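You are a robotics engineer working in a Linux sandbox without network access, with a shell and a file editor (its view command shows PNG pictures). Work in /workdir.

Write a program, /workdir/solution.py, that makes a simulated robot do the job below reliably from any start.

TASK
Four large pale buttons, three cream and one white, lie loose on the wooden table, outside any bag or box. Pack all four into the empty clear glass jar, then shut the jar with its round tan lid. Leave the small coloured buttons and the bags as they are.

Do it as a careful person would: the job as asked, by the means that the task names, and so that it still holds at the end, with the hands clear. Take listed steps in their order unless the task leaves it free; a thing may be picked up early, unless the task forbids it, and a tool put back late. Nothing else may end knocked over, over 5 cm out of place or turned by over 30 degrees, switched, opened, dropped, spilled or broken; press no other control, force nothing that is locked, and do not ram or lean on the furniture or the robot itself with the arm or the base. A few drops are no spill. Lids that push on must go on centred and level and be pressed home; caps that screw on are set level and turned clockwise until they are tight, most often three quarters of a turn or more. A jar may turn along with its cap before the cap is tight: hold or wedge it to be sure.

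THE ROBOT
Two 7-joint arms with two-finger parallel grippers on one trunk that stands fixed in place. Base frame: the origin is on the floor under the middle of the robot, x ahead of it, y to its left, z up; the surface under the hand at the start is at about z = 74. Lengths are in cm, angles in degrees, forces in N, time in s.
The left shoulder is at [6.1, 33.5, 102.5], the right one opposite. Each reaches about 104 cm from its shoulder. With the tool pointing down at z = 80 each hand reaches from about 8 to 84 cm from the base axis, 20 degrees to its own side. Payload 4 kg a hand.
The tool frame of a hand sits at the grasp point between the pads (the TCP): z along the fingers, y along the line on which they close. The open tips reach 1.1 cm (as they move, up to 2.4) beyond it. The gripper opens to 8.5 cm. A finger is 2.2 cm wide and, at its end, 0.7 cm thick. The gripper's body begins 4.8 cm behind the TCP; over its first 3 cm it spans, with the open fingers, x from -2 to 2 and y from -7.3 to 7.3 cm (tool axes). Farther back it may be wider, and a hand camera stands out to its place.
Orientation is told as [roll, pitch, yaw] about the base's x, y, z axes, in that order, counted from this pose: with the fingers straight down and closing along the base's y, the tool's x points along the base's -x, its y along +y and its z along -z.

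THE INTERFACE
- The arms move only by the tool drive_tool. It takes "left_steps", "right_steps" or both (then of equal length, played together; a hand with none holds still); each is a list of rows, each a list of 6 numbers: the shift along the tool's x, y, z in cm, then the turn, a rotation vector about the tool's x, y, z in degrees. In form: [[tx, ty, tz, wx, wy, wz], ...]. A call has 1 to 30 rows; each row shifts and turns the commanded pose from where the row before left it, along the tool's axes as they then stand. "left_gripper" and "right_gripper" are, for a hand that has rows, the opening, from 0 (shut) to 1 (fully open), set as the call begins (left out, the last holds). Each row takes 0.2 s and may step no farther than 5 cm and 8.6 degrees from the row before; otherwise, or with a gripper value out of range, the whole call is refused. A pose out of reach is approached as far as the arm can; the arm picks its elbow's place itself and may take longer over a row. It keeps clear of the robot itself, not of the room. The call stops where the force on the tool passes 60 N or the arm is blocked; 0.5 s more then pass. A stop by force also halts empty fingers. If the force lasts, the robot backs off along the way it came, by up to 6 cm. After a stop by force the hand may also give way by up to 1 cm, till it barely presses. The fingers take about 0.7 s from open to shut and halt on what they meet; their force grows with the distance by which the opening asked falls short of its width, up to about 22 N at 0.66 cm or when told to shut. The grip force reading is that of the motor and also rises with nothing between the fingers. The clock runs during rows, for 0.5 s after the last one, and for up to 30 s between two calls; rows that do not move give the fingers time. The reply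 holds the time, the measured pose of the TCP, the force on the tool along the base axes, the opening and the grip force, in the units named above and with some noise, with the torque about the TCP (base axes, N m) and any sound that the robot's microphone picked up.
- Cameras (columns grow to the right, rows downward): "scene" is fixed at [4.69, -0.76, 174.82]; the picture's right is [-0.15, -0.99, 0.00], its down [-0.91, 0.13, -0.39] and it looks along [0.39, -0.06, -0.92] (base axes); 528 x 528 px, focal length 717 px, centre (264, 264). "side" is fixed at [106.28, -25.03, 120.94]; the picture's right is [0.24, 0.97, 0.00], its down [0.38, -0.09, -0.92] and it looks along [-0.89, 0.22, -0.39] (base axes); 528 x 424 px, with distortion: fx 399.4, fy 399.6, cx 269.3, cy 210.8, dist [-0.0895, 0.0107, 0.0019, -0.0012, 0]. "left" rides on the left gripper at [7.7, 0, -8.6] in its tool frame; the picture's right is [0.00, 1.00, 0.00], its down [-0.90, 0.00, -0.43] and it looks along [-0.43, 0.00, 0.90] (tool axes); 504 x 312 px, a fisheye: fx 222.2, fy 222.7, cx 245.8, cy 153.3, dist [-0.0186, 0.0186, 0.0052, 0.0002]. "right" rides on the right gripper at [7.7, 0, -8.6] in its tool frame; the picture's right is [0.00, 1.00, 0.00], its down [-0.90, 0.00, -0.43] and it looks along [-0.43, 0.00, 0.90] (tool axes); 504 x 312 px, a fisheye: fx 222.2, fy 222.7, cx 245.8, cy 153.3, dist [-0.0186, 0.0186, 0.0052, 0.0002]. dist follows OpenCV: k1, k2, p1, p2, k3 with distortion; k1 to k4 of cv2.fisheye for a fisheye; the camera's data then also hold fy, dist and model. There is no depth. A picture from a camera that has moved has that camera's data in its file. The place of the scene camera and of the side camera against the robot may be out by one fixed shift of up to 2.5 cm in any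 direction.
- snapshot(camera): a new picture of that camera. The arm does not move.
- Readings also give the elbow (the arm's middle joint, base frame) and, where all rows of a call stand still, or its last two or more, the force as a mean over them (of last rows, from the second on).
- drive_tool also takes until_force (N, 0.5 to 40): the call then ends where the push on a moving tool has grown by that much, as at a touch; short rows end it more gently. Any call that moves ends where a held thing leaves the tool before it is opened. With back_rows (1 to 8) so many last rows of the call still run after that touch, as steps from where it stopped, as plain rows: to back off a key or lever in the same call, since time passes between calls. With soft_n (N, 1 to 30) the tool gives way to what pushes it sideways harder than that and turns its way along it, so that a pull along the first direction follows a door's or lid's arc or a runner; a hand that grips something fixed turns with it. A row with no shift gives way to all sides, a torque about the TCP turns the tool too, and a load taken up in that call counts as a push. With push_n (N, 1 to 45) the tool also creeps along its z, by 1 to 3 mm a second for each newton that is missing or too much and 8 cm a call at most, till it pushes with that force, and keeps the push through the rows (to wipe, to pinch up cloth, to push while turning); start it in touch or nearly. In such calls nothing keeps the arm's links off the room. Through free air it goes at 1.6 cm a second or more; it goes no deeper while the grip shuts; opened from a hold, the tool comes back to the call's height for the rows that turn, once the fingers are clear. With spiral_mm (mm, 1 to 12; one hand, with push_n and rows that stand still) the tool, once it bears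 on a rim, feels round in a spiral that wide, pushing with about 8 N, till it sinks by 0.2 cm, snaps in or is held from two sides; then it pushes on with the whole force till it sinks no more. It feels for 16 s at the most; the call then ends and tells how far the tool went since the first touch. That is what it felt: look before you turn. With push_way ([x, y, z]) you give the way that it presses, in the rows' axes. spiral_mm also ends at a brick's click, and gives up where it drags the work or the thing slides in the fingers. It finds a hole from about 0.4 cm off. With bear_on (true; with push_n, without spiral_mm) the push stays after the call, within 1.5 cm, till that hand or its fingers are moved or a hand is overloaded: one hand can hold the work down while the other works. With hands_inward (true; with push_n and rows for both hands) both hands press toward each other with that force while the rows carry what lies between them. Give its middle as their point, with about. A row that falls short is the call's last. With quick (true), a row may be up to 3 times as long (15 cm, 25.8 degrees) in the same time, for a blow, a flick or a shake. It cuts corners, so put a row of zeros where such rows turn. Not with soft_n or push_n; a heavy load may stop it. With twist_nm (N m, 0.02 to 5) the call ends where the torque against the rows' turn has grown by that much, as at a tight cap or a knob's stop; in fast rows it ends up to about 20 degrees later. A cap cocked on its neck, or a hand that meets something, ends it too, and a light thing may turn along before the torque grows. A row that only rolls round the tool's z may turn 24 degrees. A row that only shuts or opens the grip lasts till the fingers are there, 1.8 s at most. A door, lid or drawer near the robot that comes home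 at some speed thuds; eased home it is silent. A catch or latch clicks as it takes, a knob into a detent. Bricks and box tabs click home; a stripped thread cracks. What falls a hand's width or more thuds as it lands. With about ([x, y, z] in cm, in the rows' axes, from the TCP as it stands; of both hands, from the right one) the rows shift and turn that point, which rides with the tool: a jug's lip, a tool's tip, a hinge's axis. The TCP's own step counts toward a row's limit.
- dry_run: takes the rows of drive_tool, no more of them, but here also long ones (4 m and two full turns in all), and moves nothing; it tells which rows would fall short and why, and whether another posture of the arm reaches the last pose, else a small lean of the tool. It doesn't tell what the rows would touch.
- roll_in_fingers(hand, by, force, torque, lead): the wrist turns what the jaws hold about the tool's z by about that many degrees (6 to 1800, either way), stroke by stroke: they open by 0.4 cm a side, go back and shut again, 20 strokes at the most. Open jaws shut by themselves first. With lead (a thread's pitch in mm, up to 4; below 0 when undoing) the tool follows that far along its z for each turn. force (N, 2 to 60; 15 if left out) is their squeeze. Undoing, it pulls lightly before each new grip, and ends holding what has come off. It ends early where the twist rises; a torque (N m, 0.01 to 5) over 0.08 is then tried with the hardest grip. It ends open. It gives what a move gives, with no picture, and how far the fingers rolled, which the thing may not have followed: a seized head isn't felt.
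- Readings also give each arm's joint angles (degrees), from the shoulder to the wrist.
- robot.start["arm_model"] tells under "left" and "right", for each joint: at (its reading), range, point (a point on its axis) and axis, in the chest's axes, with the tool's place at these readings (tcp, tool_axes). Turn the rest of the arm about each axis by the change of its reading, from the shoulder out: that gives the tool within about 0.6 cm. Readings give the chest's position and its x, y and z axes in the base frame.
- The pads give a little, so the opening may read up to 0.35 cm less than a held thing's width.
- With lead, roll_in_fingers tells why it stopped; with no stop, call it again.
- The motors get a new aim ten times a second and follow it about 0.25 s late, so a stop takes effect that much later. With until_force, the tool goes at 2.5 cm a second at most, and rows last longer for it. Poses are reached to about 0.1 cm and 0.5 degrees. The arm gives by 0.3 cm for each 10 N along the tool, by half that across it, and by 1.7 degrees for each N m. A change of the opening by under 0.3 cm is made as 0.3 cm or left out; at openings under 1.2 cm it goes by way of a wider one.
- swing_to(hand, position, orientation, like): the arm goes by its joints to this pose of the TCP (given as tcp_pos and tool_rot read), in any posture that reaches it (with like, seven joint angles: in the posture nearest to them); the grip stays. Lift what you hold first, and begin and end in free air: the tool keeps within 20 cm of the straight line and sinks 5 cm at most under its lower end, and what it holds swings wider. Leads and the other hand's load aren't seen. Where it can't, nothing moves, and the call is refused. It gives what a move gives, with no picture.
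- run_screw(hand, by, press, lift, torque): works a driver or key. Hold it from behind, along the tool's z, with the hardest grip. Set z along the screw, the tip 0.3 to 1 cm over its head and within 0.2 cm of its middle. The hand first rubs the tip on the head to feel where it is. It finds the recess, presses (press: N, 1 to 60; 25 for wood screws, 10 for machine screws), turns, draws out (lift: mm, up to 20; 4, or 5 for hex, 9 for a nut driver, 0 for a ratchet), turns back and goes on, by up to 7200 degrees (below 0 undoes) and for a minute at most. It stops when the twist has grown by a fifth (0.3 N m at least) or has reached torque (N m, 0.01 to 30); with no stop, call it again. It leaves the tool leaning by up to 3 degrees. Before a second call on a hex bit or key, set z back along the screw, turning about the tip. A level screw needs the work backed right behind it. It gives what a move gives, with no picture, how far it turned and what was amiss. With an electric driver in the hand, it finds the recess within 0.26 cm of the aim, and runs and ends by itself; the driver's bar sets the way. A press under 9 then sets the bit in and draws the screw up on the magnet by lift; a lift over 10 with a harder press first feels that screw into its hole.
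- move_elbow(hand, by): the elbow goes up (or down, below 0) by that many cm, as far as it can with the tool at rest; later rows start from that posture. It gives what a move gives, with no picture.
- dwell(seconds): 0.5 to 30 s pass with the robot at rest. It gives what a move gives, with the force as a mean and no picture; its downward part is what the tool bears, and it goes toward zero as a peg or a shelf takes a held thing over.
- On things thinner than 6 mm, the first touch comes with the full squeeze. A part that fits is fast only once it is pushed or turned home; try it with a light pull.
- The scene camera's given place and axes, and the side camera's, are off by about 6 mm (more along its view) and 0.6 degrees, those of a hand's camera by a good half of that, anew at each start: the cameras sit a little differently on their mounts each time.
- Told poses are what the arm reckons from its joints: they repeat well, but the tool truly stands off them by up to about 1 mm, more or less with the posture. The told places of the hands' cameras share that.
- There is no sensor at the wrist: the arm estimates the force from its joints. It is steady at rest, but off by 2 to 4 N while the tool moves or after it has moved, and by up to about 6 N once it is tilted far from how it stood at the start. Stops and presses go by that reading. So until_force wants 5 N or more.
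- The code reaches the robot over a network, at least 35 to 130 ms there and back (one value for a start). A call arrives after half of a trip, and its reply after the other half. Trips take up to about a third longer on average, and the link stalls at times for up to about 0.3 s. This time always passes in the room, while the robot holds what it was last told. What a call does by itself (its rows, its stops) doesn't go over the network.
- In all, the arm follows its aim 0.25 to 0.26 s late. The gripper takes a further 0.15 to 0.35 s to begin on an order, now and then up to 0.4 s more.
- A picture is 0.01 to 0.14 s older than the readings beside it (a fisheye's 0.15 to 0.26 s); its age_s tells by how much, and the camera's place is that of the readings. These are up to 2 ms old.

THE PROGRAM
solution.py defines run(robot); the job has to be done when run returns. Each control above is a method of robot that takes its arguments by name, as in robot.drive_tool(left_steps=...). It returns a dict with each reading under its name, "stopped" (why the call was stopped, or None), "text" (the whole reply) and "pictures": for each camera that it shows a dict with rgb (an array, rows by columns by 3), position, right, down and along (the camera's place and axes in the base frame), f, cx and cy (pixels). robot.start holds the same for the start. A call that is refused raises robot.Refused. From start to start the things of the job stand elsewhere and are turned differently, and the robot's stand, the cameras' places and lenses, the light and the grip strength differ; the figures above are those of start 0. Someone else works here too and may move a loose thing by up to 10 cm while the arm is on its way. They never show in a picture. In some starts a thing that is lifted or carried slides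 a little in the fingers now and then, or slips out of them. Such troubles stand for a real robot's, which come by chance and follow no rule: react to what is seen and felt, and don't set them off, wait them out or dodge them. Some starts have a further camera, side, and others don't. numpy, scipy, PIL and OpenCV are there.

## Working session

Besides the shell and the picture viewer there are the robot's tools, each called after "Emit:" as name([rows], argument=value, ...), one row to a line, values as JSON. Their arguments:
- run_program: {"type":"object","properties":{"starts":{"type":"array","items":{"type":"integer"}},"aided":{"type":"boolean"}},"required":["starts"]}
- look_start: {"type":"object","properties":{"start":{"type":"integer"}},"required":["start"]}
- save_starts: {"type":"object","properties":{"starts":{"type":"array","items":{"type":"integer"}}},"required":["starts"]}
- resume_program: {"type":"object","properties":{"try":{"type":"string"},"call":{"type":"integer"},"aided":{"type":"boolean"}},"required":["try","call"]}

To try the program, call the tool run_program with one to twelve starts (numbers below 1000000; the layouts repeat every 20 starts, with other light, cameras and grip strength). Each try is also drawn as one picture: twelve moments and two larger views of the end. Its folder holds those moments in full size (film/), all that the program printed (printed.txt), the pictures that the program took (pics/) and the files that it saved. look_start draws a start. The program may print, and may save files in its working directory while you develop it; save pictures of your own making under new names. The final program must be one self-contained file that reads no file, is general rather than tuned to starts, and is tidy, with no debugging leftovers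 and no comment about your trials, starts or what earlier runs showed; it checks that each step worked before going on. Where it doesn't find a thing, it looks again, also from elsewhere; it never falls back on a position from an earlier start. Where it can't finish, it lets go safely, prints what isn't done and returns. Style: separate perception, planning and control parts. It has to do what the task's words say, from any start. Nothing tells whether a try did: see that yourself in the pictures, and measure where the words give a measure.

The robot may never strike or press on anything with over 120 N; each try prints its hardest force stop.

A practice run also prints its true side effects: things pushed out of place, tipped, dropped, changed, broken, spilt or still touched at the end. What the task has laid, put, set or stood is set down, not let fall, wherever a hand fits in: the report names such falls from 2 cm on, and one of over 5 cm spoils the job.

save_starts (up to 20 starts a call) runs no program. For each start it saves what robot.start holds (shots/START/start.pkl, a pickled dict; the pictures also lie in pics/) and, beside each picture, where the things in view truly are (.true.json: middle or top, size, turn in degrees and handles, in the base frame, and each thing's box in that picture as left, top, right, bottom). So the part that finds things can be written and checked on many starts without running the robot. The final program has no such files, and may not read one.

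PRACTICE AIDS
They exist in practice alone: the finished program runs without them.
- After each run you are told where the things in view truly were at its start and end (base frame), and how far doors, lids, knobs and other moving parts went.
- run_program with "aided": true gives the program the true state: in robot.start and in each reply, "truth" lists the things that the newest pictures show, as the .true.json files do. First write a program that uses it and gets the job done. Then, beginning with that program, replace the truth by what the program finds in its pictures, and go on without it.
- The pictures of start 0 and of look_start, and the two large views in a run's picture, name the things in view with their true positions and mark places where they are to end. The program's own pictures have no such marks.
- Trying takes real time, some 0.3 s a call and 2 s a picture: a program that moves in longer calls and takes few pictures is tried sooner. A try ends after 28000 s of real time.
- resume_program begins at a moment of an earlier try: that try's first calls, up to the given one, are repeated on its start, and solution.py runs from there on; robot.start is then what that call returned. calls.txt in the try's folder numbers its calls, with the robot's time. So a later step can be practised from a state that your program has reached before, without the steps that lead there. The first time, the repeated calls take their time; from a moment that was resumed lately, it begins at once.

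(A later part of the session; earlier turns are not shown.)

Emit:
run_program(starts=[21,22,23,25,28,29,35,37], aided=true)

```text
start 21: the program ran to its end; ended at 466 s after 272 calls; force stops 0; side effects: none; picture: runs/018_start21/film.png
truly, at the start (base frame, cm): large button middle [57.7, -10.5, 74.2], turned -87.0 degrees; glass storage jar middle [42.6, -0.9, 80.6], turned -60.0 degrees; large button middle [23.0, -1.7, 74.2], turned -138.0 degrees; large button middle [33.8, -12.7, 74.2], turned 148.0 degrees; large button middle [35.7, 14.3, 74.2], turned -19.0 degrees; lid middle [40.0, -23.0, 75.0], turned 90.0 degrees; bag of safety pins middle [60.6, 10.6, 74.7], turned 90.0 degrees; bag of white labels middle [62.9, 11.3, 75.1], turned 90.0 degrees; bag of olive buttons middle [68.2, 17.2, 74.7], turned 90.0 degrees; bag of black cord ends middle [66.5, 2.1, 74.7], turned 90.0 degrees; bag of brass rings middle [69.3, 8.7, 74.8], turned 90.0 degrees; bag of slate buttons middle [69.2, 13.8, 75.0], turned 90.0 degrees; bag of trouser hooks middle [70.4, 5.6, 75.0], turned 90.0 degrees
truly, at the end (base frame, cm): large button middle [42.3, 0.6, 75.0], turned -76.0 degrees; glass storage jar middle [42.6, -0.8, 80.6], turned -60.0 degrees; large button middle [44.3, -0.1, 74.8], turned -151.0 degrees; large button middle [42.5, -0.1, 74.6], turned 158.0 degrees; large button middle [42.0, -2.4, 74.6], turned -62.0 degrees; sack of offcuts middle [66.0, 52.8, 85.4], turned 90.0 degrees; sorting tray middle [29.0, 74.5, 75.2], turned 90.0 degrees
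A button slipped out of the fingers.
A button that slipped over the jar is nowhere on the table; it is taken to lie among the others.
The buttons are in the jar and its lid is pressed home.

start 22: the program ran to its end; ended at 204 s after 121 calls; force stops 0; side effects: none; picture: runs/018_start22/film.png
truly, at the start (base frame, cm): large button middle [54.8, -10.1, 74.2], turned 104.0 degrees; glass storage jar middle [48.7, 1.6, 80.6], turned -143.0 degrees; large button middle [24.7, 2.3, 74.2], turned 98.0 degrees; large button middle [21.6, 8.7, 74.2], turned -118.0 degrees; large button middle [25.4, 25.9, 74.2], turned -105.0 degrees; bag of safety pins middle [60.6, 10.5, 74.7], turned 90.0 degrees; bag of white labels middle [62.9, 11.2, 75.1], turned 90.0 degrees; bag of olive buttons middle [68.2, 17.1, 74.7], turned 90.0 degrees; lid middle [40.0, -23.0, 75.0], turned 90.0 degrees; bag of slate buttons middle [69.2, 13.7, 75.0], turned 90.0 degrees; bag of brass rings middle [69.3, 8.7, 74.8], turned 90.0 degrees; bag of black cord ends middle [66.5, 2.1, 74.7], turned 90.0 degrees
truly, at the end (base frame, cm): large button middle [48.6, 1.9, 75.0], turned 109.0 degrees; glass storage jar middle [48.7, 1.6, 80.6], turned -143.0 degrees; large button middle [48.6, 1.6, 74.6], turned 89.0 degrees; large button middle [46.3, 0.8, 74.6], turned -176.0 degrees; large button middle [48.7, 1.4, 75.3], turned -107.0 degrees; sack of offcuts middle [66.0, 52.8, 85.4], turned 90.0 degrees; large button middle [31.0, 71.3, 75.3], turned 136.0 degrees; large button middle [31.6, 70.6, 74.6], turned 163.0 degrees; large button middle [31.3, 71.1, 75.0], turned 123.0 degrees; button middle [33.1, 72.0, 74.9], turned 93.0 degrees; large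 button middle [28.6, 70.5, 75.0], turned 143.0 degrees; large button middle [28.5, 70.4, 74.6], turned 130.0 degrees; large button middle [31.4, 73.9, 75.3], turned 134.0 degrees; large button middle [31.3, 73.6, 74.6], turned 163.0 degrees; button middle [33.1, 74.6, 74.6], turned 163.0 degrees; button middle [29.1, 72.5, 74.6], turned 176.0 degrees
The buttons are in the jar and its lid is pressed home.

start 23: the program ran to its end; ended at 211 s after 124 calls; force stops 0; side effects: none; picture: runs/018_start23/film.png
truly, at the start (base frame, cm): large button middle [59.7, -22.2, 74.2], turned 85.0 degrees; glass storage jar middle [34.8, 3.7, 80.6], turned 86.0 degrees; large button middle [42.1, 8.7, 74.2], turned 3.0 degrees; large button middle [47.1, 16.7, 74.2], turned 163.0 degrees; large button middle [28.9, 37.3, 74.2], turned 109.0 degrees; bag of safety pins middle [60.6, 20.6, 74.7], turned 90.0 degrees; bag of white labels middle [62.9, 21.3, 75.1], turned 90.0 degrees; lid middle [40.0, -13.0, 75.0], turned 90.0 degrees; bag of olive buttons middle [68.2, 27.2, 74.7], turned 90.0 degrees; bag of slate buttons middle [69.2, 23.8, 75.0], turned 90.0 degrees; bag of brass rings middle [69.3, 18.7, 74.8], turned 90.0 degrees; bag of black cord ends middle [66.5, 12.1, 74.7], turned 90.0 degrees
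truly, at the end (base frame, cm): large button middle [34.3, 6.3, 74.6], turned -100.0 degrees; glass storage jar middle [34.8, 3.7, 80.6], turned 86.0 degrees; large button middle [32.6, 5.1, 74.8], turned 5.0 degrees; large button middle [35.4, 2.9, 74.6], turned 156.0 degrees; large button middle [34.3, 4.2, 74.8], turned 118.0 degrees; sack of offcuts middle [66.0, 62.8, 85.4], turned 90.0 degrees
The buttons are in the jar and its lid is pressed home.

start 25: the program ran to its end; ended at 245 s after 137 calls; force stops 0; side effects: none; picture: runs/018_start25/film.png
truly, at the start (base frame, cm): large button middle [57.9, -18.3, 74.2], turned 61.0 degrees; glass storage jar middle [53.0, -7.9, 80.6], turned -92.0 degrees; large button middle [40.1, -31.7, 74.2], turned -10.0 degrees; large button middle [40.0, 31.8, 74.2], turned 37.0 degrees; large button middle [52.5, -0.9, 74.2], turned -3.0 degrees; lid middle [40.0, -23.0, 75.0], turned 90.0 degrees
truly, at the end (base frame, cm): large button middle [45.6, -6.0, 75.0], turned 68.0 degrees; glass storage jar middle [46.6, -5.4, 80.6], turned -94.0 degrees; large button middle [46.1, -5.7, 74.6], turned -11.0 degrees; large button middle [45.8, -6.1, 75.3], turned 36.0 degrees; large button middle [47.9, -4.0, 74.6], turned -163.0 degrees; sack of offcuts middle [66.0, 52.8, 85.4], turned 90.0 degrees
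The buttons are in the jar and its lid is pressed home.

start 28: the program ran to its end; ended at 245 s after 144 calls; force stops 0; side effects: none; picture: runs/018_start28/film.png
truly, at the start (base frame, cm): large button middle [76.4, -30.0, 74.2], turned -54.0 degrees; glass storage jar middle [64.3, -1.6, 80.6], turned -8.0 degrees; large button middle [49.7, -34.9, 74.2], turned 120.0 degrees; large button middle [40.9, 17.8, 74.2], turned -84.0 degrees; large button middle [60.3, 33.0, 74.2], turned -113.0 degrees; lid middle [60.0, -28.0, 75.0], turned 90.0 degrees
truly, at the end (base frame, cm): large button middle [65.8, 0.2, 74.6], turned 67.0 degrees; glass storage jar middle [64.3, -1.6, 80.6], turned -8.0 degrees; large button middle [63.9, -1.6, 74.6], turned 112.0 degrees; large button middle [63.5, -1.4, 75.0], turned -48.0 degrees; large button middle [66.3, -2.7, 74.6], turned -117.0 degrees; large button middle [47.1, 68.5, 75.3], turned 153.0 degrees; large button middle [45.5, 70.6, 75.3], turned 91.0 degrees; sorting tray middle [49.0, 69.5, 75.2], turned 90.0 degrees; scoop middle [37.5, 73.0, 76.1], turned 90.0 degrees; parts bin middle [19.0, 69.0, 80.2], turned -90.0 degrees
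The buttons are in the jar and its lid is pressed home.

start 29: the program ran to its end; ended at 258 s after 151 calls; force stops 0; side effects: zip bag was pushed out of place; picture: runs/018_start29/film.png
truly, at the start (base frame, cm): large button middle [58.9, -4.2, 74.2], turned 92.0 degrees; glass storage jar middle [47.4, 3.9, 80.6], turned -71.0 degrees; large button middle [51.3, -11.7, 74.2], turned 43.0 degrees; large button middle [40.8, 34.2, 74.2], turned -71.0 degrees; large button middle [30.2, 36.8, 74.2], turned 20.0 degrees; lid middle [40.0, -13.0, 75.0], turned 90.0 degrees
truly, at the end (base frame, cm): large button middle [46.7, 6.3, 74.6], turned -145.0 degrees; glass storage jar middle [47.4, 4.0, 80.6], turned -71.0 degrees; large button middle [47.4, 3.9, 74.6], turned 58.0 degrees; large button middle [48.9, 6.1, 74.6], turned -83.0 degrees; large button middle [45.6, 2.0, 74.7], turned -158.0 degrees; sack of offcuts middle [66.0, 62.8, 85.4], turned 90.0 degrees
A button slipped out of the fingers.
A button slipped out of the fingers.
The buttons are in the jar and its lid is pressed home.

start 35: the program ran to its end; ended at 223 s after 130 calls; force stops 0; side effects: none; picture: runs/018_start35/film.png
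truly, at the start (base frame, cm): large button middle [52.9, -16.1, 74.2], turned -43.0 degrees; glass storage jar middle [41.5, 18.8, 80.6], turned -165.0 degrees; large button middle [48.8, -15.6, 74.2], turned 40.0 degrees; large button middle [50.3, 28.9, 74.2], turned -154.0 degrees; large button middle [31.0, 16.7, 74.2], turned 12.0 degrees; lid middle [40.0, -13.0, 75.0], turned 90.0 degrees; bag of safety pins middle [60.6, 20.5, 74.7], turned 90.0 degrees; bag of white labels middle [62.9, 21.2, 75.1], turned 90.0 degrees
truly, at the end (base frame, cm): large button middle [43.5, 18.4, 74.6], turned -43.0 degrees; glass storage jar middle [41.5, 18.7, 80.6], turned -165.0 degrees; large button middle [40.8, 17.9, 74.6], turned -111.0 degrees; large button middle [41.7, 20.0, 74.9], turned 59.0 degrees; large button middle [43.7, 20.2, 74.8], turned 168.0 degrees; lid middle [41.5, 18.7, 87.4], turned 92.0 degrees; sack of offcuts middle [66.0, 62.8, 85.4], turned 90.0 degrees
The buttons are in the jar and its lid is pressed home.

start 37: the program ran to its end; ended at 227 s after 130 calls; force stops 0; side effects: none; picture: runs/018_start37/film.png
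truly, at the start (base frame, cm): large button middle [75.0, -34.9, 74.2], turned 140.0 degrees; glass storage jar middle [57.6, 8.7, 80.6], turned 60.0 degrees; large button middle [32.3, -34.5, 74.2], turned 134.0 degrees; large button middle [48.5, 0.1, 74.2], turned -69.0 degrees; large button middle [33.7, 24.4, 74.2], turned -86.0 degrees; lid middle [50.0, -28.0, 75.0], turned 90.0 degrees
truly, at the end (base frame, cm): large button middle [57.9, 9.1, 75.3], turned 139.0 degrees; glass storage jar middle [57.6, 8.7, 80.6], turned 60.0 degrees; large button middle [57.8, 9.0, 75.0], turned 65.0 degrees; large button middle [57.3, 8.6, 74.6], turned 14.0 degrees; large button middle [55.1, 8.2, 74.6], turned -83.0 degrees; large button middle [40.9, 66.3, 75.3], turned 136.0 degrees; large button middle [41.3, 66.1, 75.0], turned 123.0 degrees; large button middle [38.6, 65.6, 75.0], turned 143.0 degrees; button middle [43.1, 67.0, 74.9], turned 93.0 degrees; button middle [34.9, 65.2, 74.9], turned 120.0 degrees; large button middle [41.4, 68.9, 75.3], turned 134.0 degrees; large button middle [37.1, 68.5, 75.3], turned 153.0 degrees; large button middle [39.1, 68.5, 74.9], turned 161.0 degrees; large button middle [35.8, 67.0, 74.6], turned 157.0 degrees; large button middle [39.3, 69.9, 75.3], turned 133.0 degrees; button middle [43.1, 69.6, 74.6], turned 163.0 degrees
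The buttons are in the jar and its lid is pressed home.
```

```bash
cd /workdir; python dev/sum.py 018; ls runs/018_start29; cat runs/018_start29/printed.txt | cut -c1-600
```

```text
018_start21 | 55:jar_shows=False 77:jar_shows=False 90:SLIP[41.64,-0.28,92.66] 90:visit_jar=None 91:survey0 105:survey1 133:Packer.pinch=False 143:Packer.pinch=False 153:Packer.pinch=False 165:Packer.pinch=False 175:Packer.pinch=False 185:Packer.pinch=False 185:survey2 209:swing 213:spot_button=None 218:spot_button=None 218:survey3 | n 1 2 1 2 | a 3.97 7.57 9.43
018_start22 |  | n 1 1 1 2 | a 4.11 4.54 4.96 9.02
018_start23 |  | n 1 2 2 3 | a 4.01 7.81 10.79 15.26
018_start25 | 19:fit_rim=None 49:jar_shows=False | n 1 1 1 1 | a 3.61 3.36 3.89 8.57
018_start28 |  | n 1 2 1 2 | a 4.06 7.31 8.42 12.77
018_start29 | 70:SLIP[48.94,4.44,91.62] 83:SLIP[50.49,9.24,92.54] 83:visit_jar=None 84:survey0 | n 1 2 3 3 3 | a 4.09 8.00 28.14
018_start35 | 130:swing | n 1 2 3 4 | a 4.20 7.82 11.57 15.76
018_start37 |  | n 1 2 2 2 | a 3.75 7.86 8.85 9.39
calls.txt
film
film.png
log.pkl
pics
printed.txt
solution.py
trace.txt
A button slipped out of the fingers.
A button slipped out of the fingers.
The buttons are in the jar and its lid is pressed home.
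```

View /workdir/runs/018_start29/film.png

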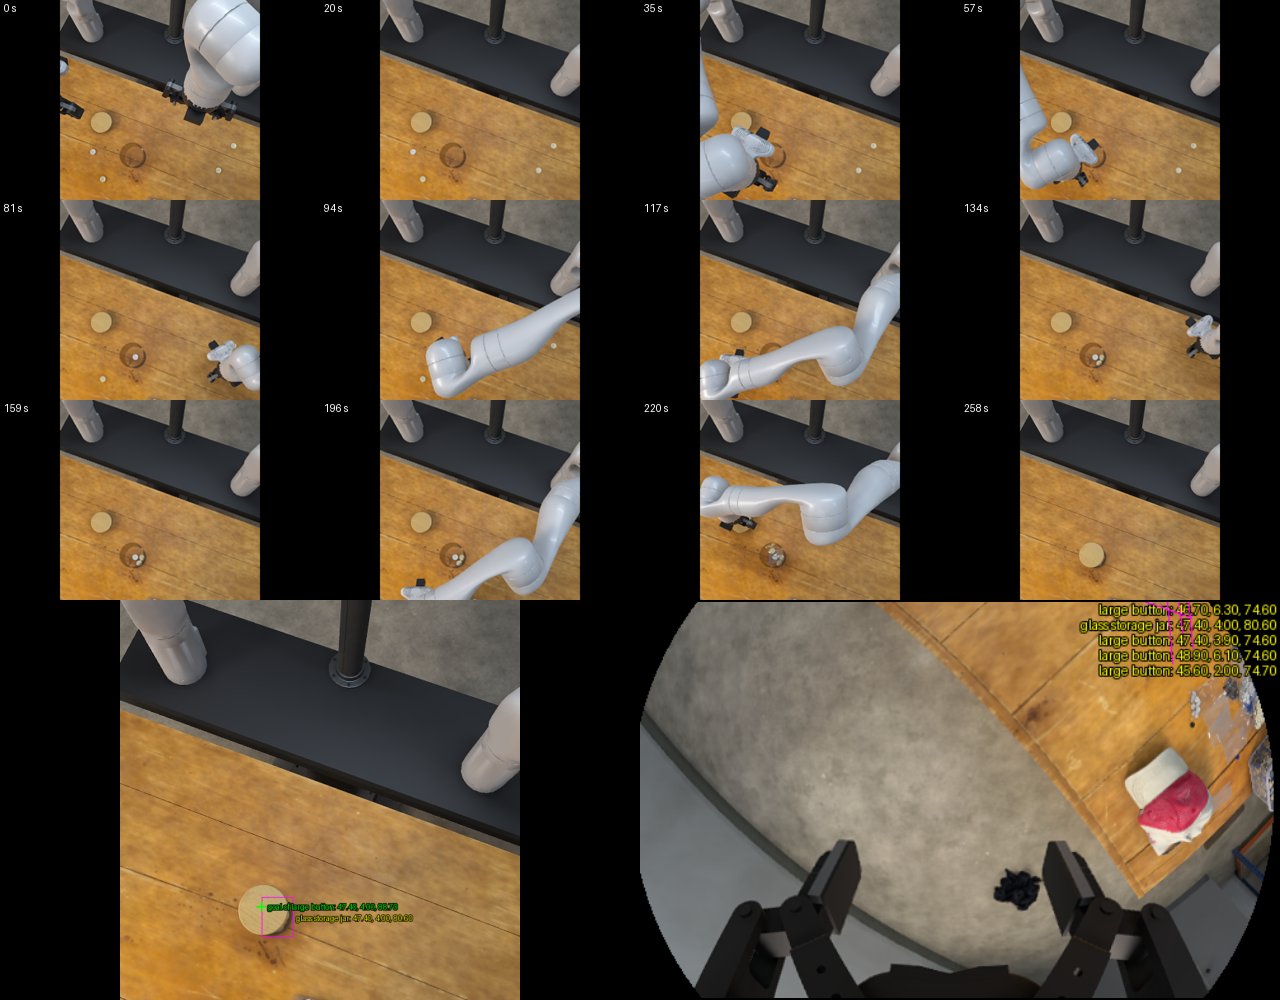

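```bash
cd /workdir && awk '/#82 /,/#112 /' runs/018_start29/trace.txt | cut -c1-210
```

```text
    #82 drive l t142 [30.17, 36.93, 92.64] [0.0, 4.2, 58.6] F[-0.6, -2.0, -0.7] op2.08 j7 126  
    > Table.visit_jar  left
      #83 drive l t147 [50.49, 9.24, 92.54] [0.2, -0.2, 54.3] F[0.1, -0.1, 1.0] op0.00 j7 74 the held thing left the tool; the comman ['heard: thud']
    < Table.visit_jar None
    > Packer.count_in  left
      > Table.visit_jar  left
        #84 drive l t148 [50.75, 8.9, 92.68] [0.2, -0.2, 54.3] F[-1.3, -0.4, -0.1] op0.00 j7 75  
        pic 23 l[46.7, 6.3, 74.6] g[47.4, 3.9, 80.6] l[47.4, 3.9, 74.6] l[48.9, 6.1, 74.6] l[66.9, 1.1, 74.2] l[40.0, -13.0, 75.0]
        > fit_rim view23 [47.27  4.05]
        < fit_rim [47.24  4.  ]
      < Table.visit_jar view23
      > buttons_in_jar view23 [47.24  4.  ]
      < buttons_in_jar 3
    < Packer.count_in None
  < Packer.deliver None
< Packer.next_step True
> Table.survey  0
  #86 drive l t150 [50.7, 8.87, 102.03] [0.0, -0.2, 54.3] F[-0.9, -1.7, -0.1] op0.00 j7 78  
  #87 drive l t153 [29.94, 15.03, 107.92] [0.0, -0.3, -12.8] F[0.9, -1.0, 1.3] op8.53 j7 146  
  pic 24 l[46.7, 6.3, 74.6] g[47.4, 3.9, 80.6] l[47.4, 3.9, 74.6] l[48.9, 6.1, 74.6] l[66.9, 1.1, 74.2] l[40.0, -13.0, 75.0]
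  #89 drive l t155 [45.03, 15.01, 107.95] [0.0, 0.0, -0.4] F[-1.3, -2.3, -0.3] op8.53 j7 132  
  pic 25 l[46.7, 6.3, 74.6] g[47.4, 3.9, 80.6] l[47.4, 3.9, 74.6] l[48.9, 6.1, 74.6] l[66.9, 1.1, 74.2] l[40.0, -13.0, 75.0]
  #91 drive l t156 [60.04, 15.02, 107.9] [0.0, 0.2, 6.1] F[-1.0, -1.6, -0.4] op8.53 j7 138  
  pic 26 l[46.7, 6.3, 74.6] g[47.4, 3.9, 80.6] l[47.4, 3.9, 74.6] l[48.9, 6.1, 74.6] l[66.9, 1.1, 74.2]
  #93 drive l t159 [43.94, 49.99, 107.98] [-0.1, 0.0, 45.0] F[0.1, -1.0, -0.9] op8.53 j7 140  
  #94 drive r t162 [29.98, -14.97, 108.09] [0.0, 0.1, 12.9] F[0.7, 0.5, 1.0] op8.53 j7 157  
  pic 27 l[46.7, 6.3, 74.6] g[47.4, 3.9, 80.6] l[47.4, 3.9, 74.6] l[48.9, 6.1, 74.6] l[66.9, 1.1, 74.2] l[40.0, -13.0, 75.0]
  #96 drive r t164 [45.06, -15.01, 107.97] [0.0, 0.4, 0.5] F[-1.3, 0.4, 1.0] op8.53 j7 143  
  pic 28 l[46.7, 6.3, 74.6] g[47.4, 3.9, 80.6] l[47.4, 3.9, 74.6] l[48.9, 6.1, 74.6] l[66.9, 1.1, 74.2] l[40.0, -13.0, 75.0]
  #98 drive r t165 [60.01, -14.92, 108.01] [0.1, 0.3, -6.1] F[-0.1, -0.5, 0.7] op8.53 j7 144  
  pic 29 l[46.7, 6.3, 74.6] g[47.4, 3.9, 80.6] l[47.4, 3.9, 74.6] l[48.9, 6.1, 74.6] l[66.9, 1.1, 74.2] l[40.0, -13.0, 75.0]
< Table.survey None
= jar [47.24  4.  ] lid Thing[ 39.75 -13.    76.  ] buttons (Thing[66.52  1.27 74.4 ]) packed 3+1
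> Packer.next_step 
  #100 drive r t170 [44.01, -50.06, 108.02] [0.4, -0.1, -44.8] F[0.4, 1.5, 0.2] op8.53 j7 153  
  #101 drive l t173 [64.0, 6.58, 107.94] [0.1, 0.1, 24.4] F[1.3, -2.3, -0.1] op3.35 j7 130  
  #102 drive l t174 [64.26, 6.07, 107.81] [-0.4, -0.4, 24.4] F[-1.0, -1.8, -0.2] op3.35 j7 129  
  #103 drive l t176 [64.2, 5.93, 107.83] [-0.4, -0.4, 24.4] F[0.3, -1.8, -0.8] op3.35 j7 129  
  #104 drive l t176 [64.2, 5.93, 107.83] [-0.4, -0.4, 24.4] F[0.2, -1.8, -1.1] op3.35 j7 129  
  #105 drive l t177 [64.2, 5.93, 107.83] [-0.4, -0.4, 24.4] F[0.4, -1.9, -1.0] op3.35 j7 129  
  #106 drive l t178 [64.2, 5.94, 107.83] [-0.4, -0.4, 24.4] F[0.2, -1.8, -0.9] op3.35 j7 129  
  pic 30 l[46.7, 6.3, 74.6] g[47.4, 3.9, 80.6] l[47.4, 3.9, 74.6] l[48.9, 6.1, 74.6] l[66.9, 1.1, 74.2]
  > jar_shows view30 [47.24  4.  ]
  < jar_shows True
  > Table.spot_button  view30 Thing[66.52  1.27 74.4 ] 13.00
  < Table.spot_button [66.57  1.13 74.4 ]
  > Packer.pick  left Thing[66.57  1.13 74.4 ] Pose[66.52  1.27 76.29 21.89  0.  ]
    #108 drive l t184 [65.3, 3.59, 93.85] [0.1, -0.3, 23.0] F[-0.9, -1.0, 0.7] op3.35 j7 118  
    #109 drive l t191 [66.49, 1.17, 79.97] [0.0, 0.1, 22.1] F[0.6, -0.6, 0.0] op3.35 j7 115  
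    #110 drive l t192 [66.54, 1.12, 79.35] [0.0, 0.1, 21.6] F[-0.1, -1.8, 0.4] op3.35 j7 116  
    pic 31 l[46.7, 6.3, 74.6] g[47.4, 3.9, 80.6] l[47.4, 3.9, 74.6] l[48.9, 6.1, 74.6] l[66.9, 1.1, 74.2]
    > Table.spot_button  view31 Thing[66.57  1.13 74.4 ] 1.50
    < Table.spot_button [66.71  1.22 74.4 ]
    > Packer.pinch left Pose[66.71  1.22 76.29 21.89  0.  ] 0.22
      #112 drive l t194 [66.67, 1.2, 77.51] [0.0, 0.1, 21.7] F[-1.3, -2.3, 0.7] op3.35 j7 116  
```

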